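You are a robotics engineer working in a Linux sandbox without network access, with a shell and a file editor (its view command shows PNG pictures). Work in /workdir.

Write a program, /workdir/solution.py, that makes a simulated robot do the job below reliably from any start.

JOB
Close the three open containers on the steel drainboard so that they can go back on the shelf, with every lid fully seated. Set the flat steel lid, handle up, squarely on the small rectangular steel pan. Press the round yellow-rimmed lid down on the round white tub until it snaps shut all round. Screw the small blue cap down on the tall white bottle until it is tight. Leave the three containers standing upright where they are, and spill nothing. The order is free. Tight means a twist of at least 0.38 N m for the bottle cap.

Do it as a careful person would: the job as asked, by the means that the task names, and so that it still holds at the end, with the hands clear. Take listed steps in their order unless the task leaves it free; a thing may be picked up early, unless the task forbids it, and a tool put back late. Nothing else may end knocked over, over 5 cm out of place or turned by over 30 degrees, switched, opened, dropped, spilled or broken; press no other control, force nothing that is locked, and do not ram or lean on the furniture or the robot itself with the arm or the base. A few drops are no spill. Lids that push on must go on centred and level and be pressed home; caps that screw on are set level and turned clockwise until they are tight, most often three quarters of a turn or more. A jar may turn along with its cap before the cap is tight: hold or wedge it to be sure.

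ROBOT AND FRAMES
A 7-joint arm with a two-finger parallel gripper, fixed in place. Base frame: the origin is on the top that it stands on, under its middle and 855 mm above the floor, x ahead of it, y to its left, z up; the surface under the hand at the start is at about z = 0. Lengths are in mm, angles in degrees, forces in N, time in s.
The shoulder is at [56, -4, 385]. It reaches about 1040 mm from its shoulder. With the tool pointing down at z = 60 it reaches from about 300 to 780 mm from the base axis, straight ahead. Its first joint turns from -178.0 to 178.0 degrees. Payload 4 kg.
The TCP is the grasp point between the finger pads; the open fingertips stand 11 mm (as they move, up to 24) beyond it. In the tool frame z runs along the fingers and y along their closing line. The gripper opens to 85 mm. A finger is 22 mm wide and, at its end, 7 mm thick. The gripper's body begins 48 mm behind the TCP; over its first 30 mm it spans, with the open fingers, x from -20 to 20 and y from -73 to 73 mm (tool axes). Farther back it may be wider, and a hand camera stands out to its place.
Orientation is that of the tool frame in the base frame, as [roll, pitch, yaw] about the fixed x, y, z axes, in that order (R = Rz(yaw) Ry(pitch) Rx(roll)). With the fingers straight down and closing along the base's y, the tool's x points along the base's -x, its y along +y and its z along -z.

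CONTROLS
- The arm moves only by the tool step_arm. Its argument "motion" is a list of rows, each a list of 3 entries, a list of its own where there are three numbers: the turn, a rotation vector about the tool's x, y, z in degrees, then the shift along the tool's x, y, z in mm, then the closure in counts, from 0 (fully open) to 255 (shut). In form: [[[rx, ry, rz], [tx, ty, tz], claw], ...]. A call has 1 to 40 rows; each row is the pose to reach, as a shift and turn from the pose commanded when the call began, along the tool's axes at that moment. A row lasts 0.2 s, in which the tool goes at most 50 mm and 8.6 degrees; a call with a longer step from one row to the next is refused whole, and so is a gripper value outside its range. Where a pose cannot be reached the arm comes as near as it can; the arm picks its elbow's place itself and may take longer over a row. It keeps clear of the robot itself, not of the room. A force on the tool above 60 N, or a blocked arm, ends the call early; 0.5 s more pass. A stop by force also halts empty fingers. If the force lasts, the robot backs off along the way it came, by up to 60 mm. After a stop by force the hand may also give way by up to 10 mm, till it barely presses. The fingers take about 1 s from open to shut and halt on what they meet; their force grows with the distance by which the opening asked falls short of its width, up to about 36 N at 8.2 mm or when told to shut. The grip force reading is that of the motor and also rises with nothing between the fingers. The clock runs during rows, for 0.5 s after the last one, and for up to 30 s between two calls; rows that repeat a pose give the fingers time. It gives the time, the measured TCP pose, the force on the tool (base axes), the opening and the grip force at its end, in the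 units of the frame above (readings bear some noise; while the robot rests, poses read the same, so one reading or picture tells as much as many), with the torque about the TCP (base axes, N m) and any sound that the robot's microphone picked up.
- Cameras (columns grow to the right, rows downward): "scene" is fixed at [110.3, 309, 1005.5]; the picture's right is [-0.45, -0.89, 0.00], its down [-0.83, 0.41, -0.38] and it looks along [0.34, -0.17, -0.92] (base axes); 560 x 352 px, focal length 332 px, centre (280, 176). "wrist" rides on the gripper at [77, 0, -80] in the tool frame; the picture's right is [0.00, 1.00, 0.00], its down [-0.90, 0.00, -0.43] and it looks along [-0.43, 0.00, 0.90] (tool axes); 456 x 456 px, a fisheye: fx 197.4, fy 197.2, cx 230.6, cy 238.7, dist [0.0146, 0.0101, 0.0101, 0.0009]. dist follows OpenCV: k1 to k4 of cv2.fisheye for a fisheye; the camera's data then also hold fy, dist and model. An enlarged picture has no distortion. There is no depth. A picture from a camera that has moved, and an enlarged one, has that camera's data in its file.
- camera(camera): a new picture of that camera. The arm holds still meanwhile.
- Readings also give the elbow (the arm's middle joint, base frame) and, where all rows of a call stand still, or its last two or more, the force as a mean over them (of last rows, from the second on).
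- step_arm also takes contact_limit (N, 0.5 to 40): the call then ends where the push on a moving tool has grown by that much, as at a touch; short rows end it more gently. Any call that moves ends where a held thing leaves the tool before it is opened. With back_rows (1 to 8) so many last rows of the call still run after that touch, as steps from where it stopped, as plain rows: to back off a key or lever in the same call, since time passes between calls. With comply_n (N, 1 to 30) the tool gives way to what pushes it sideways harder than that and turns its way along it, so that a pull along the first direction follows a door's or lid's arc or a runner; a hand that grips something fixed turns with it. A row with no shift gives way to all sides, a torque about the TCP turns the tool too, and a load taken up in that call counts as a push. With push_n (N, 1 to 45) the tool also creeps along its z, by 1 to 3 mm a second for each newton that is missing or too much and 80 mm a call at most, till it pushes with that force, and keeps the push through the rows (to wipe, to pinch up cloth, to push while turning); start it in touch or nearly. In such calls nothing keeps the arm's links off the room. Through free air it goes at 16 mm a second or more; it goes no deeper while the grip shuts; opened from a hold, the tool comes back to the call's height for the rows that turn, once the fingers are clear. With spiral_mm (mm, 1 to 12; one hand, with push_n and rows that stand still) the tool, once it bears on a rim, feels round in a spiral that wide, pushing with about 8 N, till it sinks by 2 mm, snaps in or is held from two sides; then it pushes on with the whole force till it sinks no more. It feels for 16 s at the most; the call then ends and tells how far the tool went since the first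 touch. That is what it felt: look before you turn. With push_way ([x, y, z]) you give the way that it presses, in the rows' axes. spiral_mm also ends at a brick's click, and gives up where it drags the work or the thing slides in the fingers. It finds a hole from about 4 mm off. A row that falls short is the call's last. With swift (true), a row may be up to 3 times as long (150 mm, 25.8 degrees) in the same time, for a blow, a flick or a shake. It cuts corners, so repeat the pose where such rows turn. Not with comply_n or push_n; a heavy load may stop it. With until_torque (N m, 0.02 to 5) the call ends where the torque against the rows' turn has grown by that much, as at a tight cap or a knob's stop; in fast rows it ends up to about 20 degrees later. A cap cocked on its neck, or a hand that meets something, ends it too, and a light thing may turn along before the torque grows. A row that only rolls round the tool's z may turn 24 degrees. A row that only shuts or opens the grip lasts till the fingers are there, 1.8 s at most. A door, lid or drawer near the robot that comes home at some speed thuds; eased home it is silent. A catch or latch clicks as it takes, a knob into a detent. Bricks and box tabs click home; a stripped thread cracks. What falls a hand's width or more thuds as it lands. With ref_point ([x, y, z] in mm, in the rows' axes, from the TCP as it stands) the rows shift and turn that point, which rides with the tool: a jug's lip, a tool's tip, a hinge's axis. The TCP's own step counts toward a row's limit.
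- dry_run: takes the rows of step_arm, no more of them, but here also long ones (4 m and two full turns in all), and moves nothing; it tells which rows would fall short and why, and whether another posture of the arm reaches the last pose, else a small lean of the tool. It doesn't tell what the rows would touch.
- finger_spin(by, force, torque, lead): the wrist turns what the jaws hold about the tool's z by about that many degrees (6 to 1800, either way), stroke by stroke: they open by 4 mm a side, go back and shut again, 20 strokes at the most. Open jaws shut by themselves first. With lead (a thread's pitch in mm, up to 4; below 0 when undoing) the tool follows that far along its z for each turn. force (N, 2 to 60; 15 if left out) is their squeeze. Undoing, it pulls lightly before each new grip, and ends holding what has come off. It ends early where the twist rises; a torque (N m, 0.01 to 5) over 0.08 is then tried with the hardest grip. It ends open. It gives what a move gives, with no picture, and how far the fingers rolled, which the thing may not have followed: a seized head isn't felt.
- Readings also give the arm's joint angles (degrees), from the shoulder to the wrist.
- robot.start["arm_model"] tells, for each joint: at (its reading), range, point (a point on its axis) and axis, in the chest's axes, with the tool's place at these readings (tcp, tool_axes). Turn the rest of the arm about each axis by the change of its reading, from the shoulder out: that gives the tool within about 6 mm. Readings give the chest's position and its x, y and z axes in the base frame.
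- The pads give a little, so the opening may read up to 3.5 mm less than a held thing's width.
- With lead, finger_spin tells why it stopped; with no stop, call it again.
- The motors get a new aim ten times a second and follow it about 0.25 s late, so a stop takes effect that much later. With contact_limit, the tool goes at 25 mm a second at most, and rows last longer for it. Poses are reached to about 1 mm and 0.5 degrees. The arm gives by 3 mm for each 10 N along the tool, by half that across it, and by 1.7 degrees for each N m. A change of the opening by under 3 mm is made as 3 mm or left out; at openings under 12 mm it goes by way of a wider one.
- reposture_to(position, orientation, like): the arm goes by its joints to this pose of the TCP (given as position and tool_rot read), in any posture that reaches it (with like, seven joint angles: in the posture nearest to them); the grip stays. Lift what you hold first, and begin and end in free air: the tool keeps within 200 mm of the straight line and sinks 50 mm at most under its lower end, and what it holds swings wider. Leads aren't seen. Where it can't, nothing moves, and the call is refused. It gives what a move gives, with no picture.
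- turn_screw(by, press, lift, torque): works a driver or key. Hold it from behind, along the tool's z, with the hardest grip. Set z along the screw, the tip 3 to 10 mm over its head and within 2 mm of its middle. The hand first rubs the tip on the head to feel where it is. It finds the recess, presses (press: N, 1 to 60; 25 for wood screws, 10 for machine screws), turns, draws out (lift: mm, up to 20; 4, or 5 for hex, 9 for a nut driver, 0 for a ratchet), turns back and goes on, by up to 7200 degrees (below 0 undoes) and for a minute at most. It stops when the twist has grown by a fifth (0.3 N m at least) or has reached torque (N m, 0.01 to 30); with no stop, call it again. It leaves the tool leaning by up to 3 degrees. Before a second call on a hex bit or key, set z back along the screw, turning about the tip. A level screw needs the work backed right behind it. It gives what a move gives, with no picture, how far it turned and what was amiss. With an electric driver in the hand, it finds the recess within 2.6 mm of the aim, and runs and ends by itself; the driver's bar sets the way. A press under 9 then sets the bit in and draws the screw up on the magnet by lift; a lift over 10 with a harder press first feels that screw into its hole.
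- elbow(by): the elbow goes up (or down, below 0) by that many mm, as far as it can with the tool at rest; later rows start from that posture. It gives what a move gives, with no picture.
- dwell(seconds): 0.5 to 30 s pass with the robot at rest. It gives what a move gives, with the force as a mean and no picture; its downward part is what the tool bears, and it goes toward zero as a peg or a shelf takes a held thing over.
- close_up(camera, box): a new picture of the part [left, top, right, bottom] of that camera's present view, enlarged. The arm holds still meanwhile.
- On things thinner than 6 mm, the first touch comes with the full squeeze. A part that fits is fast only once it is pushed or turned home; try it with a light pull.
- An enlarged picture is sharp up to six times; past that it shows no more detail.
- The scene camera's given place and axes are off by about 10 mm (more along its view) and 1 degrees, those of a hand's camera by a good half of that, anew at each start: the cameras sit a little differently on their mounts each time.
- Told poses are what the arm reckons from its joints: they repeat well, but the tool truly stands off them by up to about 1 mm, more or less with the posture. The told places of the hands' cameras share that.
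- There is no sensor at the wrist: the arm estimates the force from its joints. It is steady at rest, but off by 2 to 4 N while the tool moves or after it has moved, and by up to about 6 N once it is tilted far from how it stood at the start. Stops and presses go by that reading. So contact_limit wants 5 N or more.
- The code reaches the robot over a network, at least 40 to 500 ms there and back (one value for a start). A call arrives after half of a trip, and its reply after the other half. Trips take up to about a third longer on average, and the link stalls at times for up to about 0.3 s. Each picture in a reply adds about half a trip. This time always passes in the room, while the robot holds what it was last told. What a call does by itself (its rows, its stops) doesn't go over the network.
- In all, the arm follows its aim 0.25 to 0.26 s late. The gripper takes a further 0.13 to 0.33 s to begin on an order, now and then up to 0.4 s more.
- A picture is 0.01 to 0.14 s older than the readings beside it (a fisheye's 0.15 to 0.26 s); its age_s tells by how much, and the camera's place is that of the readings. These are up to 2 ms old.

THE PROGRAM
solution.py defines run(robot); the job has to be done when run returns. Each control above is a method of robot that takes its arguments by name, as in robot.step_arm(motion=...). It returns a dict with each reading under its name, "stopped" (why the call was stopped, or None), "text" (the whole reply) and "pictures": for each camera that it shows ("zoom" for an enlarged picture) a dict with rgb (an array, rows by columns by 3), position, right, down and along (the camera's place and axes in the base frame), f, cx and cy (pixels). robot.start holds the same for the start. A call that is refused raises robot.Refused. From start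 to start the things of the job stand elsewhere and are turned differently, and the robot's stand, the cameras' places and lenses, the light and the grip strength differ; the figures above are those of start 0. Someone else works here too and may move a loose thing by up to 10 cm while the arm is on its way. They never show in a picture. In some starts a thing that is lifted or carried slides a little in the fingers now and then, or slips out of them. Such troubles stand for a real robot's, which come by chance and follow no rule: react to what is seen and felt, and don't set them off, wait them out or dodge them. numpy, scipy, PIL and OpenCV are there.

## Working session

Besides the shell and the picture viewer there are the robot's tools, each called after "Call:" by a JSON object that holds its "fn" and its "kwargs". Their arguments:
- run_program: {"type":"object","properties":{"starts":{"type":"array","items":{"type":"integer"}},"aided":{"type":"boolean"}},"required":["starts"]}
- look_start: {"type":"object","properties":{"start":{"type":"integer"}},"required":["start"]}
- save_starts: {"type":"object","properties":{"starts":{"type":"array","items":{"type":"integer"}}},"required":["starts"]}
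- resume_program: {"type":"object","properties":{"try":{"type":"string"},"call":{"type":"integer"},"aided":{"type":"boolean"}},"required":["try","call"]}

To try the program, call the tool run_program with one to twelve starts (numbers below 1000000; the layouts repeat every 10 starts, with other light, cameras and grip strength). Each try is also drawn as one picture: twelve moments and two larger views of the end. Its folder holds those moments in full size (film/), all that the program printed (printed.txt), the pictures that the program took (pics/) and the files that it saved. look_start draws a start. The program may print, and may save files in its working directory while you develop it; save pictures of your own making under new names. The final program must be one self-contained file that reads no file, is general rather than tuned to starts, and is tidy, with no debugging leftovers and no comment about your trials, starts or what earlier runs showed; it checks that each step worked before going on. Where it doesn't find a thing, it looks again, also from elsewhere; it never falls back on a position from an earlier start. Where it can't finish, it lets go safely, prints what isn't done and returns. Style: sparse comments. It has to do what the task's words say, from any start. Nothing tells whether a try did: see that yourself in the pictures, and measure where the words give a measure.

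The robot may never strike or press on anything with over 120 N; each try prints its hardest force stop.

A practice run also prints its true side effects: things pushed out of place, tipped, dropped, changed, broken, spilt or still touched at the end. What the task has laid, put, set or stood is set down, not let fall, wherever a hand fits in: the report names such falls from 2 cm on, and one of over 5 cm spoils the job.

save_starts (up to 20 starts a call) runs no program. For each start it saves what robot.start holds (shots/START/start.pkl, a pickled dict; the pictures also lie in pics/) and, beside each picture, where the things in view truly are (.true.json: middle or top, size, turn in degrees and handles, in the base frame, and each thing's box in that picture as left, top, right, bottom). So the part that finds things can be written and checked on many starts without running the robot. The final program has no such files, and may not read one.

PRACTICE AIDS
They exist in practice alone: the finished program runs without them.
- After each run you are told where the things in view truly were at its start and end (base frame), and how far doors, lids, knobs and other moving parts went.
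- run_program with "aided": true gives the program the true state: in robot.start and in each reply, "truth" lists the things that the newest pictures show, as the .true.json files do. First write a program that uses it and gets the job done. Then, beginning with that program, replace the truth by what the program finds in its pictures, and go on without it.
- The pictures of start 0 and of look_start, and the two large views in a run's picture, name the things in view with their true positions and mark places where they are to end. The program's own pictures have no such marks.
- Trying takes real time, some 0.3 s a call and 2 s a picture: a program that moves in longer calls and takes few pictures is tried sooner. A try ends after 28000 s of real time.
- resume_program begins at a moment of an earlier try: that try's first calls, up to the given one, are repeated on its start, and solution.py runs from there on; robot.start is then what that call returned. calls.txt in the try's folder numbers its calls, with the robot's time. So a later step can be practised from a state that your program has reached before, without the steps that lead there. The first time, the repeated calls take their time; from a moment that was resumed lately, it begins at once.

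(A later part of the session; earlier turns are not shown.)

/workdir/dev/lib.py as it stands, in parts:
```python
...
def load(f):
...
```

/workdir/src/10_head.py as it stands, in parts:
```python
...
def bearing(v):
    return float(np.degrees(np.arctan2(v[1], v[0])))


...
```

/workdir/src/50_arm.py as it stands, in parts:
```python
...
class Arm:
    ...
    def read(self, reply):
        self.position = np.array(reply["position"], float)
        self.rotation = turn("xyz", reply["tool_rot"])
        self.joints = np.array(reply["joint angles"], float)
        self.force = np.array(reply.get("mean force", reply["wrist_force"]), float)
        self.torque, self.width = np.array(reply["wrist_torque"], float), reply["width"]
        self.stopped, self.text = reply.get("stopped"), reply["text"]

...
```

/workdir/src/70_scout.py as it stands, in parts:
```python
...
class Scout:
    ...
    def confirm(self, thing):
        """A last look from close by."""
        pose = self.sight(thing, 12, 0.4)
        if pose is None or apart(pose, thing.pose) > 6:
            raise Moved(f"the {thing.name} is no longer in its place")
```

Call:
{"fn": "run_program", "kwargs": {"starts": [0,1], "aided": true}}

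```text
start 0: the program ran to its end; ended at 1607 s after 944 calls; force stops 0; side effects: none; picture: runs/023_start0/film.png
truly, at the start (base frame, mm): steel pan lid middle [305.0, 373.0, 18.0], turned -171.0 degrees; sixth size steel pan middle [574.0, 312.0, 33.0], turned -85.0 degrees; soda crystals tub middle [386.0, 177.0, 54.0], turned 112.0 degrees; pot detergent bottle middle [591.0, 80.0, 119.0], turned -173.0 degrees; lid middle [400.0, 19.0, 5.0], turned -90.0 degrees; bottle cap middle [280.0, 230.0, 9.0], turned -90.0 degrees
truly, at the end (base frame, mm): steel pan lid middle [575.0, 311.0, 83.0], turned 95.0 degrees; sixth size steel pan middle [574.0, 312.0, 33.0], turned -85.0 degrees; soda crystals tub middle [319.0, 156.0, 54.0], turned 109.0 degrees; pot detergent bottle middle [591.0, 80.0, 119.0], turned -173.0 degrees; lid middle [319.0, 156.0, 106.0], turned -51.0 degrees; bottle cap middle [277.0, 241.0, 9.0], turned -87.0 degrees
truly, parts that move: left swing spout turns from -70 (shut) to 70 (open) degrees: -38 at the start, -38 to -38 on the way, -38 at the end; left mixer hot tap turns from 0 (shut) to 120 (open) degrees: 0 at the start, 0 to 0 on the way, 0 at the end
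ottle r30 ok sc 0.59 sh 0.98 err [-0.6  0.2 -0. ] z 119.0 tilt 0 cam 298
  [734] t1258 sight bottle r12 FAIL sc 0.09 sh 0.16 err [ 4.2 -9.5  0. ] z 119.0 tilt 0 cam 274
Trouble: the bottle is no longer in its place
  [753] t1292 sight bottle r30 ok sc 0.58 sh 0.97 err [-0.2  0.  -0. ] z 119.0 tilt 0 cam 298
[753] t1292 take_cap
  [758] t1300 sight blue cap r30 ok sc 0.61 sh 1.00 err [-0.6  0.3  0. ] z 9.0 tilt 0 cam 188
  [763] t1312 sight blue cap r12 ok sc 0.51 sh 0.80 err [ 0.  -0.7  0. ] z 9.0 tilt 0 cam 53
[769] t1322 set_cap
  [775] t1331 sight bottle r30 ok sc 0.59 sh 0.98 err [-0.3  0.3 -0. ] z 119.0 tilt 0 cam 298
  [782] t1338 sight bottle r12 FAIL sc 0.09 sh 0.17 err [  4.7 -10.7  -0. ] z 119.0 tilt 0 cam 274
Trouble: the bottle is no longer in its place
  [795] t1364 sight bottle r30 ok sc 0.58 sh 0.98 err [-0.2  0.3 -0. ] z 119.0 tilt 0 cam 298
[795] t1364 take_cap
  [802] t1375 sight blue cap r30 ok sc 0.61 sh 1.00 err [-0.6  0.7  0. ] z 9.0 tilt 0 cam 188
  [808] t1386 sight blue cap r12 ok sc 0.52 sh 0.77 err [0.1 0.  0. ] z 9.0 tilt 0 cam 53
[816] t1398 set_cap
  [823] t1408 sight bottle r30 ok sc 0.59 sh 0.98 err [-0.1  0.2 -0. ] z 119.0 tilt 0 cam 298
  [828] t1414 sight bottle r12 FAIL sc 0.07 sh 0.15 err [ 4.6 -9.5 -0. ] z 119.0 tilt 0 cam 274
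Trouble: the bottle is no longer in its place
  [844] t1445 sight bottle r30 ok sc 0.58 sh 0.98 err [-0.1  0.1 -0. ] z 119.0 tilt 0 cam 298
[844] t1445 take_cap
  [852] t1456 sight blue cap r30 ok sc 0.61 sh 1.00 err [-0.1 -0.3  0. ] z 9.0 tilt 0 cam 188
  [858] t1467 sight blue cap r12 ok sc 0.52 sh 0.82 err [ 0.3 -0.4  0. ] z 9.0 tilt 0 cam 53
[866] t1480 set_cap
  [874] t1490 sight bottle r30 ok sc 0.59 sh 0.98 err [-0.4  0.4 -0. ] z 119.0 tilt 0 cam 297
  [880] t1498 sight bottle r12 FAIL sc 0.08 sh 0.17 err [ 4.7 -9.  -0. ] z 119.0 tilt 0 cam 274
Trouble: the bottle is no longer in its place
  [897] t1529 sight bottle r30 ok sc 0.58 sh 0.98 err [-0.2  0.2 -0. ] z 119.0 tilt 0 cam 299
[897] t1529 take_cap
  [905] t1541 sight blue cap r30 ok sc 0.61 sh 1.00 err [-0.5  0.3  0. ] z 9.0 tilt 0 cam 188
  [910] t1552 sight blue cap r12 ok sc 0.53 sh 0.72 err [ 0.1 -0.2 -0. ] z 9.0 tilt 0 cam 53
[919] t1566 set_cap
  [927] t1577 sight bottle r30 ok sc 0.59 sh 0.98 err [-0.3  0.5 -0. ] z 119.0 tilt 0 cam 298
  [933] t1584 sight bottle r12 FAIL sc 0.08 sh 0.15 err [ 4.5 -5.9 -0. ] z 119.0 tilt 0 cam 274
Trouble: the bottle is no longer in its place
Not closed: the bottle.
calls 944 time 1606.6 cpu 86

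start 1: the program ran to its end; ended at 1196 s after 710 calls; force stops 0; side effects: none; picture: runs/023_start1/film.png
truly, at the start (base frame, mm): steel pan lid middle [184.0, 315.0, 18.0], turned -96.0 degrees; sixth size steel pan middle [520.0, 347.0, 33.0], turned 23.0 degrees; soda crystals tub middle [597.0, 137.0, 54.0], turned 22.0 degrees; pot detergent bottle middle [346.0, 81.0, 119.0], turned -157.0 degrees
truly, at the end (base frame, mm): steel pan lid middle [520.0, 345.0, 83.0], turned 23.0 degrees; sixth size steel pan middle [520.0, 347.0, 33.0], turned 23.0 degrees; soda crystals tub middle [598.0, 137.0, 54.0], turned 22.0 degrees; pot detergent bottle middle [346.0, 81.0, 119.0], turned -157.0 degrees; bottle cap middle [279.0, 184.0, 9.0], turned -78.0 degrees; lid middle [598.0, 137.0, 106.0], turned -89.0 degrees
truly, parts that move: left swing spout turns from -70 (shut) to 70 (open) degrees: -38 at the start, -38 to -38 on the way, -38 at the end; left mixer hot tap turns from 0 (shut) to 120 (open) degrees: 0 at the start, 0 to 0 on the way, 0 at the end
 t888 set_cap
  [512] t894 sight bottle r30 ok sc 0.51 sh 0.85 err [ 0.4  0.  -0. ] z 119.0 tilt 0 cam 298
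  [515] t897 sight bottle r12 FAIL sc 0.18 sh 0.17 err [-1.7 -0.2 -0. ] z 119.0 tilt 0 cam 274
Trouble: the bottle is no longer in its place
  [531] t925 sight bottle r30 ok sc 0.52 sh 0.87 err [ 0.4  0.2 -0. ] z 119.0 tilt 0 cam 298
[531] t925 take_cap
  [538] t935 sight blue cap r30 ok sc 0.61 sh 1.00 err [0.4 0.3 0. ] z 9.0 tilt 0 cam 128
  [543] t943 sight blue cap r12 ok sc 0.61 sh 1.00 err [0.6 1.1 0. ] z 9.0 tilt 0 cam 53
[551] t955 set_cap
  [554] t960 sight bottle r30 ok sc 0.51 sh 0.88 err [ 0.6  0.2 -0. ] z 119.0 tilt 0 cam 298
  [559] t965 sight bottle r12 FAIL sc 0.17 sh 0.15 err [-2.7 -1.  -0. ] z 119.0 tilt 0 cam 274
Trouble: the bottle is no longer in its place
  [575] t993 sight bottle r30 ok sc 0.51 sh 0.86 err [ 0.6  0.1 -0. ] z 119.0 tilt 0 cam 297
[575] t993 take_cap
  [581] t1002 sight blue cap r30 ok sc 0.61 sh 1.00 err [0.3 0.2 0. ] z 9.0 tilt 0 cam 128
  [589] t1013 sight blue cap r12 ok sc 0.61 sh 1.00 err [0.8 0.6 0. ] z 9.0 tilt 0 cam 53
[598] t1027 set_cap
  [603] t1033 sight bottle r30 ok sc 0.51 sh 0.89 err [ 0.5  0.1 -0. ] z 119.0 tilt 0 cam 298
  [609] t1040 sight bottle r12 FAIL sc 0.16 sh 0.16 err [-4.4 -0.4 -0. ] z 119.0 tilt 0 cam 275
Trouble: the bottle is no longer in its place
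  [624] t1065 sight bottle r30 ok sc 0.51 sh 0.85 err [ 0.6  0.2 -0. ] z 119.0 tilt 0 cam 298
[624] t1065 take_cap
  [630] t1075 sight blue cap r30 ok sc 0.61 sh 1.00 err [0.2 0.4 0. ] z 9.0 tilt 0 cam 128
  [636] t1083 sight blue cap r12 ok sc 0.61 sh 1.00 err [1.  1.2 0. ] z 9.0 tilt 0 cam 53
[644] t1096 set_cap
  [649] t1102 sight bottle r30 ok sc 0.51 sh 0.86 err [ 0.5  0.1 -0. ] z 119.0 tilt 0 cam 298
  [655] t1108 sight bottle r12 FAIL sc 0.17 sh 0.25 err [-0.2 -0.6 -0. ] z 119.0 tilt 0 cam 274
Trouble: the bottle is no longer in its place
  [671] t1135 sight bottle r30 ok sc 0.51 sh 0.88 err [ 0.5 -0.1 -0. ] z 119.0 tilt 0 cam 298
[671] t1135 take_cap
  [677] t1144 sight blue cap r30 ok sc 0.61 sh 1.00 err [ 0.9 -0.6  0. ] z 9.0 tilt 0 cam 128
  [682] t1151 sight blue cap r12 ok sc 0.61 sh 1.00 err [1.5 0.5 0. ] z 9.0 tilt 0 cam 53
[686] t1160 set_cap
  [691] t1166 sight bottle r30 ok sc 0.51 sh 0.89 err [ 0.3  0.1 -0. ] z 119.0 tilt 0 cam 298
  [698] t1174 sight bottle r12 FAIL sc 0.16 sh 0.16 err [-3. -1. -0.] z 119.0 tilt 0 cam 274
Trouble: the bottle is no longer in its place
Not closed: the bottle.
calls 709 time 1196.0 cpu 68
```

```bash
cd /workdir; for s in 0 1; do sed '/take_cap/,$d' runs/023_start$s/printed.txt | grep -v "r30 ok" | cut -c1-140 | head -48; echo; done; awk '$NF!="[]"' /tmp/a | cut -c1-220; wc -l /tmp/a
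```

```text
[0] t0 survey
[43] t71 calibrate
  !! moved soda crystals tub [386.0, 177.0, 54.0] [317.0, 146.0, 54.0]
  [75] t126 sight tub r30 FAIL sc 0.08 sh 0.22 err [95. 53.  0.] z 54.0 tilt 0 cam 237
  [76] t126 sight tub r115 ok sc 0.47 sh 0.91 err [ 0.3 -0.9  0. ] z 54.0 tilt 0 cam 237
[79] t130 slide_lid_over_edge
  bottle strayed?
  [105] t169 sight yellow lid r12 ok sc 0.53 sh 0.83 err [-0.6 -0.2 -0. ] z 5.0 tilt 0 cam 45
  [114] t186 sight yellow lid r30 FAIL sc 0.03 sh 0.15 err [ -4.9 -17.    0. ] z 5.0 tilt 0 cam 150
  [115] t186 sight yellow lid r115 ok sc 0.61 sh 0.72 err [-0.2 -0.4  0. ] z 5.0 tilt 0 cam 150
  bottle strayed?
  [140] t219 sight yellow lid r12 ok sc 0.52 sh 0.82 err [-0.5  0.6  0. ] z 5.0 tilt 0 cam 45
  [144] step_arm [] stopped in row 3: the held thing left the tool; the commanded pose is now the measured one [398.4, -116.1, 39.2] 30.1
  [155] t243 sight yellow lid r12 ok sc 0.52 sh 0.78 err [-0.9  0.3  0. ] z 5.0 tilt 0 cam 45
  [159] step_arm [] stopped in row 4: the held thing left the tool; the commanded pose is now the measured one [399.7, -116.8, 42.4] 30.1
  [172] t269 sight yellow lid r12 ok sc 0.52 sh 0.77 err [-1.   0.4  0. ] z 5.0 tilt 0 cam 44
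[182] t284 pinch_lid
  [189] t295 sight yellow lid r12 ok sc 0.57 sh 0.82 err [-0.2 -3.7  0. ] z 5.0 tilt 0 cam 170
[197] t316 lay_lid
  [202] t321 sight tub r12 ok sc 0.39 sh 0.80 err [ 1.6 -1.   0. ] z 54.0 tilt 0 cam 230
[209] t339 press_lid
  !! moved soda crystals tub [317.0, 146.0, 54.0] [318.0, 155.0, 54.0]
tub False [113.7 114.9 115.4 115.4 112.  109.6 110.6]
Trouble: the yellow lid did not snap shut
[256] t431 survey
[298] t493 press_lid
  bottle strayed?
tub False [113.9 115.1 115.8 115.2 111.3 109.6 111. ]
Trouble: the yellow lid did not snap shut
[358] t600 survey
[399] t667 press_lid
tub False [114.3 115.  115.3 115.2 111.7 110.3 112.9]
Trouble: the yellow lid did not snap shut
[449] t760 survey
[484] t817 press_lid
tub False [114.4 115.3 115.4 115.4 110.2 110.8 114.1]
Trouble: the yellow lid did not snap shut
[526] t902 survey
[566] t968 press_lid
  [579] step_arm ['heard: snap'] None [318.2, 154.7, 134.2] 0.0
tub True [109.8 109.9 109.9 109.9 109.8 109.8 109.8]
[613] t1064 take_plate
  [623] t1080 sight steel lid r12 ok sc 0.34 sh 0.83 err [-0.8 -0.7  0.4] z 18.0 tilt 0 cam 67
[642] t1104 set_plate
plate [ 1.2 -1.4  0.4]

[0] t0 survey
[45] t81 calibrate
[78] t142 slide_lid_over_edge
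  bottle strayed?
  [99] t174 sight yellow lid r12 ok sc 0.52 sh 0.82 err [-0.8  0.8 -0. ] z 5.0 tilt 0 cam 45
  [119] t207 sight yellow lid r12 ok sc 0.52 sh 0.82 err [-0.9  1.  -0. ] z 5.0 tilt 0 cam 45
  [123] step_arm [] stopped in row 4: the held thing left the tool; the commanded pose is now the measured one [399.3, -165.0, 42.2] 30.4
  [134] t233 sight yellow lid r12 ok sc 0.52 sh 0.81 err [-0.3  0.6  0. ] z 5.0 tilt 0 cam 45
  [138] step_arm [] stopped in row 4: the held thing left the tool; the commanded pose is now the measured one [399.1, -164.6, 37.8] 26.5
  [149] t258 sight yellow lid r12 ok sc 0.52 sh 0.82 err [-0.3  0.4 -0. ] z 5.0 tilt 0 cam 45
  [153] step_arm [] stopped in row 4: the held thing left the tool; the commanded pose is now the measured one [400.4, -164.5, 37.9] 29.6
[158] t273 pinch_lid
  [166] t287 sight yellow lid r12 ok sc 0.58 sh 0.51 err [-3.9 -4.7 -0. ] z 5.0 tilt 0 cam 170
Trouble: the yellow lid is no longer in its place
[174] t300 slide_lid_over_edge
[180] t310 pinch_lid
  [186] t321 sight yellow lid r12 ok sc 0.58 sh 0.53 err [-3.7 -3.9 -0. ] z 5.0 tilt 0 cam 170
[195] t343 lay_lid
  [201] t352 sight tub r12 ok sc 0.50 sh 0.92 err [-2.9 -1.7 -0. ] z 54.0 tilt 0 cam 230
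[206] t368 press_lid
  [222] step_arm ['heard: snap'] None [597.9, 136.9, 133.2] 0.0
tub True [108.8 108.7 108.7 108.7 108.7 108.6 108.8]
[259] t480 take_plate
  [271] t499 sight steel lid r12 ok sc 0.28 sh 0.73 err [-1.  -0.   0.4] z 18.0 tilt 0 cam 67
  [277] step_arm [] stopped in row 7: the held thing left the tool; the commanded pose is now the measured one [183.5, 313.6, 140.6] 0.0
Trouble: the arm was stopped: stopped in row 7: the held thing left the tool; the commanded pose is now the measured one
[281] t517 survey
[321] t581 take_plate
  [338] t614 sight steel lid r12 ok sc 0.24 sh 0.69 err [-1.3 -1.4 -0.7] z 18.0 tilt 0 cam 67
  [346] step_arm [] stopped in row 7: the held thing left the tool; the commanded pose is now the measured one [182.3, 311.1, 140.1] 0.0
Trouble: the arm was stopped: stopped in row 7: the held thing left the tool; the commanded pose is now the measured one
[349] t632 survey
[393] t706 take_plate
  [404] t723 sight steel lid r12 ok sc 0.28 sh 0.74 err [ 0.9 -0.1 -0.2] z 18.0 tilt 0 cam 66
[420] t752 set_plate
plate [ 0.2 -1.3 -0.3]

16 tub calls 143 short 0 bottle gap 42 cpu 16 ["no room for the arm @ ['close_bottle', 'take_cap', 'approach', 'travel', 'plan']"]
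60 /tmp/a
```

```bash
cd /workdir
python - <<'E'
exec(open('dev/lib.py').read())
for s in (0,1):
    log = pickle.load(open(f'runs/023_start{s}/log.pkl', 'rb'))
    for e in log:
        if e['call'] < 260 and e['name'] in ('yellow lid','tub'):
            T=e['truth']; L=T['lid']; U=T['soda crystals tub']
            print(e['call'], e['name'], e['reach'], 'lid', L['centre'], L.get('tilt'), 'tub', U['centre'][:2], 'tcp', e['position'], 'z az', round(bearing(e['rotation'][:,2])) if e['rotation'][2,2]>-.9 else 'yaw %d'%bearing(-e['rotation'][:,0]), 'inhand', (np.array(L['centre'])-e['position'])@e['rotation'] if e['name']=='tub' and e['reach']==12 else '')
E
python dev/v1.py runs/023_start0/log.pkl pics/v.png 189 202 $(grep -A3 "t339 press_lid" runs/023_start0/printed.txt | grep -o "^  \[[0-9]*\] t[0-9]* sight" | head -1 | grep -o "[0-9]*" | head -1)
```

```text
75 tub 30 lid [400.0, 19.0, 5.0] 0 tub [317.0, 146.0] tcp [422.5 111.4 236.7] z az yaw -59 inhand 
76 tub 115 lid [400.0, 19.0, 5.0] 0 tub [317.0, 146.0] tcp [422.5 111.4 236.7] z az yaw -59 inhand 
79 tub 30 lid [400.0, 19.0, 5.0] 0 tub [317.0, 146.0] tcp [384.2 106.6 236.9] z az yaw -30 inhand 
83 yellow lid 30 lid [400.0, 19.0, 5.0] 0 tub [317.0, 146.0] tcp [475.2  18.2 149.5] z az yaw 0 inhand 
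98 yellow lid 30 lid [400.0, 19.0, 5.0] 0 tub [317.0, 146.0] tcp [476.9  18.5 149.5] z az yaw 0 inhand 
105 yellow lid 12 lid [400.0, 19.0, 5.0] 0 tub [317.0, 146.0] tcp [400.4  27.   45.3] z az yaw 0 inhand 
114 yellow lid 30 lid [401.0, -72.0, 5.0] 0 tub [317.0, 146.0] tcp [ 476.  -110.4  149.9] z az yaw 0 inhand 
115 yellow lid 115 lid [401.0, -72.0, 5.0] 0 tub [317.0, 146.0] tcp [ 476.  -110.4  149.9] z az yaw 0 inhand 
120 yellow lid 30 lid [401.0, -72.0, 5.0] 0 tub [317.0, 146.0] tcp [475.8 -52.1 149.2] z az yaw 14 inhand 
134 yellow lid 30 lid [401.0, -72.0, 5.0] 0 tub [317.0, 146.0] tcp [475.8 -91.8 150.1] z az yaw -15 inhand 
140 yellow lid 12 lid [401.0, -72.0, 5.0] 0 tub [317.0, 146.0] tcp [401.8 -63.8  45.1] z az yaw -14 inhand 
148 yellow lid 30 lid [402.0, -101.0, 5.0] 0 tub [317.0, 146.0] tcp [ 465.  -157.8  149.8] z az yaw -30 inhand 
152 yellow lid 30 lid [402.0, -101.0, 5.0] 0 tub [317.0, 146.0] tcp [ 467.4 -138.9  149.6] z az yaw -29 inhand 
155 yellow lid 12 lid [402.0, -101.0, 5.0] 0 tub [317.0, 146.0] tcp [402.7 -92.4  45.1] z az yaw -30 inhand 
165 yellow lid 30 lid [402.0, -116.0, 5.0] 0 tub [317.0, 146.0] tcp [ 452.9 -177.6  149.1] z az yaw -45 inhand 
172 yellow lid 12 lid [402.0, -116.0, 5.0] 0 tub [317.0, 146.0] tcp [ 403.8 -107.7   44.2] z az yaw -45 inhand 
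182 yellow lid 30 lid [401.0, -119.0, 5.0] 0 tub [317.0, 146.0] tcp [ 437.2 -190.4  149.9] z az yaw -60 inhand 
189 yellow lid 12 lid [401.0, -119.0, 5.0] 0 tub [317.0, 146.0] tcp [ 343.7 -217.8  169.5] z az 60 inhand 
202 tub 12 lid [319.0, 141.0, 203.0] 27 tub [317.0, 146.0] tcp [317.1  77.2 229.9] z az 90 inhand [ 2.2  17.74 66.92]
217 yellow lid 30 lid [318.0, 145.0, 111.0] 6 tub [318.0, 155.0] tcp [384.  107.3 251.5] z az yaw -29 inhand 
78 tub 30 lid [400.0, -108.0, 5.0] 0 tub [597.0, 137.0] tcp [615.2  61.4 237.2] z az yaw -74 inhand 
83 yellow lid 30 lid [400.0, -108.0, 5.0] 0 tub [597.0, 137.0] tcp [ 477.1 -109.   149.5] z az yaw 0 inhand 
92 yellow lid 30 lid [400.0, -108.0, 5.0] 0 tub [597.0, 137.0] tcp [ 476.7 -107.3  149.1] z az yaw 0 inhand 
99 yellow lid 12 lid [400.0, -108.0, 5.0] 0 tub [597.0, 137.0] tcp [399.9 -98.7  44.6] z az yaw 0 inhand 
108 yellow lid 30 lid [400.0, -148.0, 5.0] 0 tub [597.0, 137.0] tcp [ 476.5 -166.2  150. ] z az yaw 0 inhand 
113 yellow lid 30 lid [400.0, -148.0, 5.0] 0 tub [597.0, 137.0] tcp [ 476.8 -147.1  149.8] z az yaw 0 inhand 
119 yellow lid 12 lid [400.0, -148.0, 5.0] 0 tub [597.0, 137.0] tcp [ 399.5 -139.1   45.1] z az yaw 0 inhand 
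129 yellow lid 30 lid [399.0, -163.0, 5.0] 0 tub [597.0, 137.0] tcp [ 476.  -170.2  149.1] z az yaw 0 inhand 
134 yellow lid 12 lid [399.0, -163.0, 5.0] 0 tub [597.0, 137.0] tcp [ 398.4 -153.8   45. ] z az yaw 0 inhand 
142 yellow lid 30 lid [400.0, -167.0, 5.0] 0 tub [597.0, 137.0] tcp [ 476.3 -171.4  149.5] z az yaw 0 inhand 
149 yellow lid 12 lid [400.0, -167.0, 5.0] 0 tub [597.0, 137.0] tcp [ 400.9 -158.5   45.1] z az yaw 0 inhand 
158 yellow lid 30 lid [400.0, -169.0, 5.0] 0 tub [597.0, 137.0] tcp [ 476.6 -171.7  149.7] z az yaw 0 inhand 
166 yellow lid 12 lid [400.0, -169.0, 5.0] 0 tub [597.0, 137.0] tcp [ 342.5 -266.5  169.8] z az 60 inhand 
174 tub 30 lid [400.0, -169.0, 5.0] 0 tub [597.0, 137.0] tcp [597.1  59.5 237. ] z az yaw -90 inhand 
180 yellow lid 30 lid [400.0, -169.0, 5.0] 0 tub [597.0, 137.0] tcp [ 380.6 -242.1  149.9] z az yaw -105 inhand 
186 yellow lid 12 lid [400.0, -169.0, 5.0] 0 tub [597.0, 137.0] tcp [ 342.4 -267.6  169.8] z az 59 inhand 
201 tub 12 lid [595.0, 137.0, 218.0] 12 tub [597.0, 137.0] tcp [562.5  77.7 229.9] z az 60 inhand [-1.52  2.13 68.61]
216 yellow lid 30 lid [597.0, 137.0, 107.0] 0 tub [597.0, 137.0] tcp [664.1  98.4 251.1] z az yaw -30 inhand 
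```

View /workdir/pics/v.png

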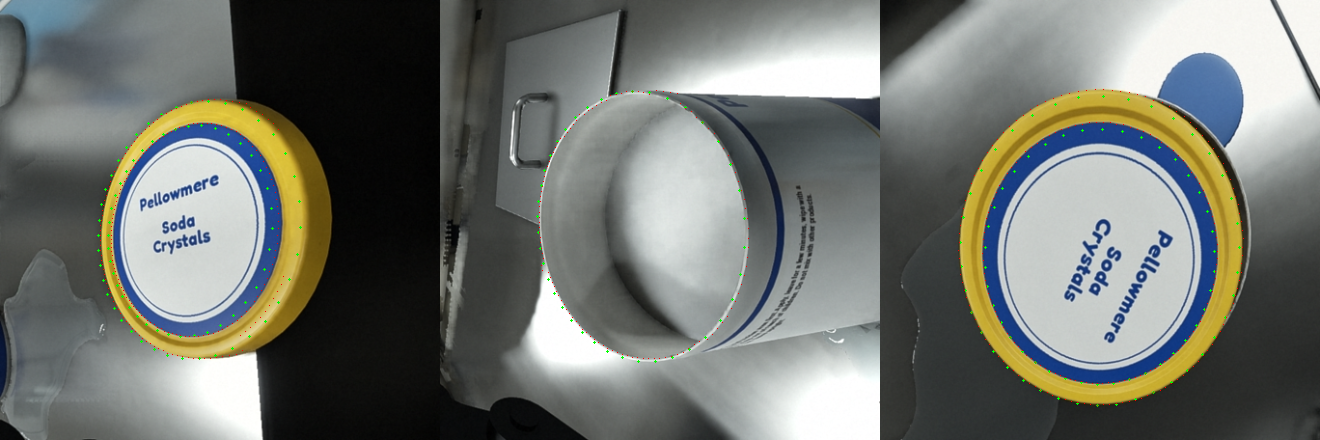

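```bash
cd /workdir; ls; wc -l src/*.py dev/*.py; cat src/10_head.py src/20_kin.py src/30_view.py
```

```text
dev
pics
runs
shots
solution.py
src
start0
    63 src/10_head.py
    60 src/20_kin.py
   198 src/30_view.py
    81 src/40_space.py
    57 src/45_things.py
   164 src/50_arm.py
    68 src/60_eyes.py
   156 src/70_scout.py
   348 src/80_jobs.py
    71 dev/base.py
    25 dev/c1.py
     9 dev/c2.py
    20 dev/d1.py
    21 dev/d2.py
    16 dev/d3.py
    24 dev/d4.py
    19 dev/e1.py
    35 dev/e10.py
    28 dev/e2.py
    22 dev/e3.py
    25 dev/e4.py
    12 dev/e5.py
    31 dev/e6.py
    21 dev/e7.py
    22 dev/e8.py
    23 dev/e9.py
    34 dev/kin.py
     6 dev/l1.py
     1 dev/layouts.py
    31 dev/lib.py
    59 dev/mock.py
    11 dev/mont.py
    15 dev/n1.py
    30 dev/n2.py
    13 dev/o1.py
    13 dev/o2.py
    15 dev/o3.py
    21 dev/r1.py
    22 dev/r2.py
    19 dev/r3.py
    54 dev/s1.py
     1 dev/startblob.py
    24 dev/top.py
    15 dev/v1.py
    62 dev/wrap.py
  2065 total
"""Closes the steel pan, the soda tub and the detergent bottle on the drainboard."""
from contextlib import suppress
from dataclasses import dataclass, replace

import cv2
import numpy as np
from scipy.ndimage import gaussian_filter1d
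from scipy.optimize import least_squares
from scipy.signal import fftconvolve
from scipy.spatial.transform import Rotation

UP = np.array([0.0, 0.0, 1.0])
ALL_ROUND = np.arange(0, 360, 15)


class Trouble(Exception):
    """A step did not work out."""


class NoRoom(Trouble):
    """The arm cannot get there."""


class Moved(Trouble):
    """A thing is not where it just was."""


def turn(axis, degrees):
    return Rotation.from_euler(axis, degrees, degrees=True).as_matrix()


def heading(degrees):
    return turn("z", degrees)[:, 0]


def bearing(v):
    return float(np.degrees(np.arctan2(v[1], v[0])))


def wrap(degrees, period=360.0):
    return (degrees + period / 2) % period - period / 2


def at(xy, z):
    return np.array([xy[0], xy[1], z], float)


def apart(a, b):
    return float(np.hypot(a[0] - b[0], a[1] - b[1]))


def downward(yaw):
    """Fingers down; the hand camera lies opposite to the heading yaw."""
    return turn("z", yaw) @ np.diag([-1.0, 1.0, -1.0])


def sideways(yaw, side, pitch=0.0):
    """Fingers along the heading yaw, one above the other; side is the sign of the tool's y."""
    frame = turn("z", yaw) @ turn("y", pitch)
    y, z = side * frame[:, 2], frame[:, 0]
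    return np.column_stack([np.cross(y, z), y, z])


class Kinematics:
    """The arm's geometry, for many postures at once."""

    def __init__(self, start):
        model = start["arm_model"]
        chest, origin = np.array(start["chest axes"]).T, np.array(start["chest position"])
        self.rest, self.limits = np.array(model["at"]), np.array(model["range"])
        self.points = np.array(model["point"]) @ chest.T + origin
        axes = np.array(model["axis"]) @ chest.T
        self.axes = axes / np.linalg.norm(axes, axis=1, keepdims=True)
        self.tcp = chest @ model["tcp"] + origin
        self.tool = Rotation.from_matrix(chest @ np.array(model["tool_axes"]).T).as_matrix()

    def forward(self, joints):
        rot, shift = np.tile(np.eye(3), (len(joints), 1, 1)), np.zeros((len(joints), 3))
        points, axes = [], []
        for point, axis, angle in zip(self.points, self.axes, np.radians(joints - self.rest).T):
            points.append(rot @ point + shift)
            axes.append(rot @ axis)
            cross, angle = np.cross(np.eye(3), axis), angle[:, None, None]
            rot = rot @ (np.eye(3) + np.sin(angle) * cross + (1 - np.cos(angle)) * (cross @ cross))
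            shift = points[-1] - rot @ point
        return rot @ self.tcp + shift, rot @ self.tool, np.stack(points, 1), np.stack(axes, 1)

    def inverse(self, joints, position, rotation, rounds):
        """Least joint change to the poses; also tells which were reached."""
        for _ in range(rounds):
            tcp, tool, points, axes = self.forward(joints)
            twist = Rotation.from_matrix(rotation @ tool.transpose(0, 2, 1)).as_rotvec()
            error = np.hstack([(position - tcp) / 300, twist])
            jac = np.concatenate([np.cross(axes, tcp[:, None] - points) / 300, axes], 2)
            step = jac @ np.linalg.solve(jac.transpose(0, 2, 1) @ jac + 1e-3 * np.eye(6), error[..., None])
            step = np.degrees(step[..., 0])
            step *= 25 / np.maximum(25, np.abs(step).max(1, keepdims=True))
            joints = np.clip(joints + step, *self.limits.T)
        return joints, np.linalg.norm(error, axis=1) < 0.01

    def leeway(self, joints):
        return np.minimum(joints - self.limits[:, 0], self.limits[:, 1] - joints).min(1)

    def balls(self, joints, hand):
        """Centres and radii of balls that cover the arm; the hand's come last."""
        tcp, tool, points, _ = self.forward(joints)
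        shoulder, elbow, wrist = points[:, 1], points[:, 3], points[:, 5]
        links = [shoulder + (elbow - shoulder) * k for k in np.linspace(0, 1, 7)]
        links += [elbow + (wrist - elbow) * k for k in np.linspace(1 / 6, 1, 6)]
        centres = np.concatenate([np.stack(links, 1), tcp[:, None] + hand[:, :3] @ tool.transpose(0, 2, 1)], 1)
        return centres, np.r_[[58] * 7, [50] * 6, hand[:, 3]], tool


def hand_balls(width):
    """Rows of x, y, z and radius in the tool frame: wrist, cameras, then fingers."""
    balls = [(0, 0, -250, 48), (0, 0, -190, 48), (0, 0, -135, 44), (0, 0, -90, 42),
             (55, 25, -175, 30), (55, -25, -175, 30), (55, 0, -120, 28), (77, 0, -92, 28)]
    tip = 24.5 - 13.5 * (width / 85) ** 2.5
    for y, z, radius in ((42 + width / 8, -62, 22), (20 + 0.42 * width, tip - 50, 18), (4 + width / 2, tip - 14, 13)):
        balls += [(0, y, z, radius), (0, -y, z, radius)]
    return np.array(balls, float)


def brightness(rgb):
    return np.log(rgb.mean(-1) + 12)


def yellowness(rgb):
    return (np.minimum(rgb[..., 0], rgb[..., 1]) - rgb[..., 2]) / (rgb.mean(-1) + 60) * 2


def blueness(rgb):
    return (rgb[..., 2] - rgb[..., 0]) / (rgb.mean(-1) + 60) * 2


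class View:
    """A picture with its camera."""

    def __init__(self, picture):
        self.picture = picture
        self.rgb = picture["rgb"].astype(np.float32)
        self.fisheye = picture.get("model") == "fisheye"
        self.focal = np.array([picture["f"], picture.get("fy", picture["f"])])
        self.centre = np.array([picture["cx"], picture["cy"]]) - 0.5
        self.visible = np.ones(self.rgb.shape[:2], np.float32)
        self.mount(np.zeros(6))

    def mount(self, error):
        """Corrects the camera's told place by a shift (mm) and a turn (degrees) in its own axes."""
        told = np.array([self.picture[key] for key in ("right", "down", "along")], float).T
        self.place = self.picture["position"] + told @ error[:3]
        self.axes = told @ Rotation.from_rotvec(error[3:], degrees=True).as_matrix()
        return self

    def bend(self, angle):
        return angle * np.polyval([*self.picture["dist"][::-1], 1], angle ** 2)

    def project(self, points):
        local = (points - self.place) @ self.axes
        off = np.hypot(local[..., 0], local[..., 1]) + 1e-9
        if self.fisheye:
            scale = self.bend(np.arctan2(off, local[..., 2])) / off
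        else:
            scale = 1 / np.maximum(local[..., 2], 1e-3)
        return self.centre + self.focal * local[..., :2] * scale[..., None]

    def rays(self, pixels):
        flat = (pixels - self.centre) / self.focal
        off = np.hypot(flat[..., 0], flat[..., 1])[..., None] + 1e-9
        table = np.linspace(0, 1.6, 400)
        angle = np.interp(off, self.bend(table), table) if self.fisheye else np.arctan(off)
        return np.concatenate([flat / off * np.sin(angle), np.cos(angle)], -1) @ self.axes.T

    def cast(self, pixels, z):
        rays = self.rays(pixels)
        return self.place + rays * ((z - self.place[2]) / rays[..., 2])[..., None]

    def hide(self, centres, radii):
        """Masks what these balls cover, and the fisheye's dark border."""
        rows, columns = self.visible.shape
        rays = self.rays(np.dstack(np.meshgrid(np.arange(columns), np.arange(rows))))
        if self.fisheye:
            self.visible[rays @ self.axes[:, 2] < 0.47] = 0
        for offset, radius in zip(centres - self.place, radii):
            if offset @ offset > (radius + 15) ** 2:
                self.visible[rays @ offset > np.sqrt(offset @ offset - radius ** 2)] = 0
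        return self

    def sample(self, points):
        """Colours at a grid of points, and which of them can be seen."""
        pixels = np.clip(self.project(points), -9, 9999).astype(np.float32)
        return (cv2.remap(self.rgb, pixels, None, cv2.INTER_LINEAR, borderMode=cv2.BORDER_REPLICATE),
                cv2.remap(self.visible, pixels, None, cv2.INTER_NEAREST))


@dataclass
class Outline:
    """A level edge of a thing. Points and normals are complex numbers in the thing's own frame.

    The tone rises along the normals; an outline that is not signed may show either way round.
    """

    points: np.ndarray
    normals: np.ndarray
    z: float
    tone: object = brightness
    signed: bool = True
    weight: float = 1.0


def circle(radius, z, rises=-1, **more):
    around = np.exp(2j * np.pi * np.arange(120) / 120)
    return Outline(radius * around, rises * around, z, **more)


def lines(ends, z, **more):
    """Straight edges whose tone rises to their left."""
    points = [np.linspace(a, b, int(abs(b - a) / 3) + 2) for a, b in ends]
    normals = [np.full(len(row), 1j * (b - a) / abs(b - a)) for row, (a, b) in zip(points, ends)]
    return Outline(np.concatenate(points), np.concatenate(normals), z, **more)


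def oblong(half, z, corner=0.0, rises=-1, **more):
    x, y = half
    ends = [(complex(x, corner - y), complex(x, y - corner)), (complex(x - corner, y), complex(corner - x, y))]
    return lines([(sign * a, sign * b)[::-rises] for a, b in ends for sign in (1, -1)], z, **more)


def edge_field(views, grid, outline):
    """Edge directions in the outline's plane, as complex numbers averaged over the views."""
    points = np.dstack([grid.real, grid.imag, np.full(grid.shape, outline.z)])
    total, seen = 0, 0.5
    for view in views:
        rgb, visible = view.sample(points)
        down, across = np.gradient(cv2.GaussianBlur(outline.tone(rgb), (0, 0), 1.0))
        slope, visible = across + 1j * down, cv2.erode(visible, np.ones((5, 5)))
        size = np.abs(slope) + 1e-9
        total = total + visible * (slope / size) ** (1 if outline.signed else 2) * size / (size + 0.04)
        seen = seen + visible
    return total / seen


def match(views, outlines, middle, reach, step, angles=(0.0,), bonus=None):
    """The best (x, y, angle) of the outlines within reach of the middle, and its score."""
    pad = int(max(np.abs(outline.points).max() for outline in outlines) / step) + 2
    ticks = np.arange(-int(reach / step) - pad, int(reach / step) + pad + 1) * step
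    grid = complex(*middle[:2]) + ticks[None] + 1j * ticks[:, None]
    fields = [edge_field(views, grid, outline) for outline in outlines]
    places = grid[pad:-pad, pad:-pad]
    extra = 0 if bonus is None else bonus(places)
    best = (-np.inf, None)
    for angle in angles:
        spin, score = np.exp(1j * np.radians(angle)), 0
        for outline, field in zip(outlines, fields):
            kernel = np.zeros((2 * pad + 1, 2 * pad + 1), complex)
            cells = pad + pad * 1j - outline.points * spin / step
            normals = np.conj(outline.normals * spin) ** (1 if outline.signed else 2)
            np.add.at(kernel, (np.rint(cells.imag).astype(int), np.rint(cells.real).astype(int)), normals)
            score = score + fftconvolve(field, kernel, "valid").real * outline.weight / len(cells)
        score = score / sum(outline.weight for outline in outlines) + extra
        if score.max() > best[0]:
            place = places.flat[score.argmax()]
            best = (score.max(), np.array([place.real, place.imag, angle]))
    return best[1], best[0]


def trace(view, outline, pose, reach):
    """Pixels of the clearest edge within reach of the outline's points, where there is one."""
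    spin = np.exp(1j * np.radians(pose[2]))
    points, normals = complex(*pose[:2]) + outline.points * spin, outline.normals * spin
    offsets = np.arange(-reach - 2, reach + 2, 0.2)
    grid = points[:, None] + normals[:, None] * offsets
    rgb, visible = view.sample(np.dstack([grid.real, grid.imag, np.full(grid.shape, outline.z)]))
    slope = gaussian_filter1d(outline.tone(rgb), 3, axis=1, order=1)[:, 10:-10] * 5
    slope = slope if outline.signed else np.abs(slope)
    edge = points + normals * offsets[10 + slope.argmax(1)]
    edge = edge[visible.all(1) & (slope.max(1) > max(0.03, 0.25 * np.percentile(slope.max(1), 75)))]
    return view.project(np.column_stack([edge.real, edge.imag, np.full(len(edge), outline.z)]))


def pale_body(views, profile, places):
    """How well a white body with these (radius, height) pairs, top first, shows at each place."""
    def tones(view, spots, z):
        rgb, visible = view.sample(np.dstack([spots.real, spots.imag, np.full(spots.shape, z)]))
        return np.where(blueness(rgb) > 0.9, 190, rgb.min(-1)) + 12, visible

    flanks, seen, core = 0, 0.3 * len(profile), 0
    for radius, z in profile:
        for view in views:
            across = 1j * np.exp(1j * np.angle(places - complex(*view.place[:2])))
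            offsets = (5 - radius, radius - 5, -radius - 6, radius + 6)
            tone, visible = map(np.array, zip(*(tones(view, places + across * offset, z) for offset in offsets)))
            flanks = flanks + visible.min(0) * np.tanh(np.log(tone[:2].min(0) / tone[2:]) / 0.3).mean(0)
            seen = seen + visible.min(0)
    for radius, z in profile[:3]:
        tone, visible = map(np.array, zip(*(tones(view, places, z) for view in views)))
        darkest = np.where(visible > 0, tone, 255).min(0) * np.minimum(visible.sum(0) / min(3, len(views)), 1)
        size = int(1.4 * radius / abs(places[0, 1] - places[0, 0])) | 1
        core = core + cv2.blur(np.float32(darkest), (size, size)) / 255 / 3
    return flanks / seen + core


def offsets_from(outline, pose, points):
    """How far the points lie off the outline, along its normals."""
    local = (points[:, 0] + 1j * points[:, 1] - complex(*pose[:2])) * np.exp(-1j * np.radians(pose[2]))
    nearest = np.abs(local[:, None] - outline.points).argmin(1)
    return ((local - outline.points[nearest]) * np.conj(outline.normals[nearest])).real


def fit(view, outlines, pose, reach=2.5):
    """Refines a pose; also gives the share of the outlines that was found in place."""
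    edges = [view.cast(trace(view, outline, pose, reach), outline.z) for outline in outlines]

    def misses(guess):
        return np.concatenate([offsets_from(*pair) for pair in zip(outlines, [guess] * len(edges), edges)]
                              + [(guess - pose) * 0.03])

    result = least_squares(misses, pose, loss="cauchy", f_scale=0.7)
    return result.x, (np.abs(result.fun[:-3]) < 1.2).sum() / sum(len(outline.points) for outline in outlines)
```

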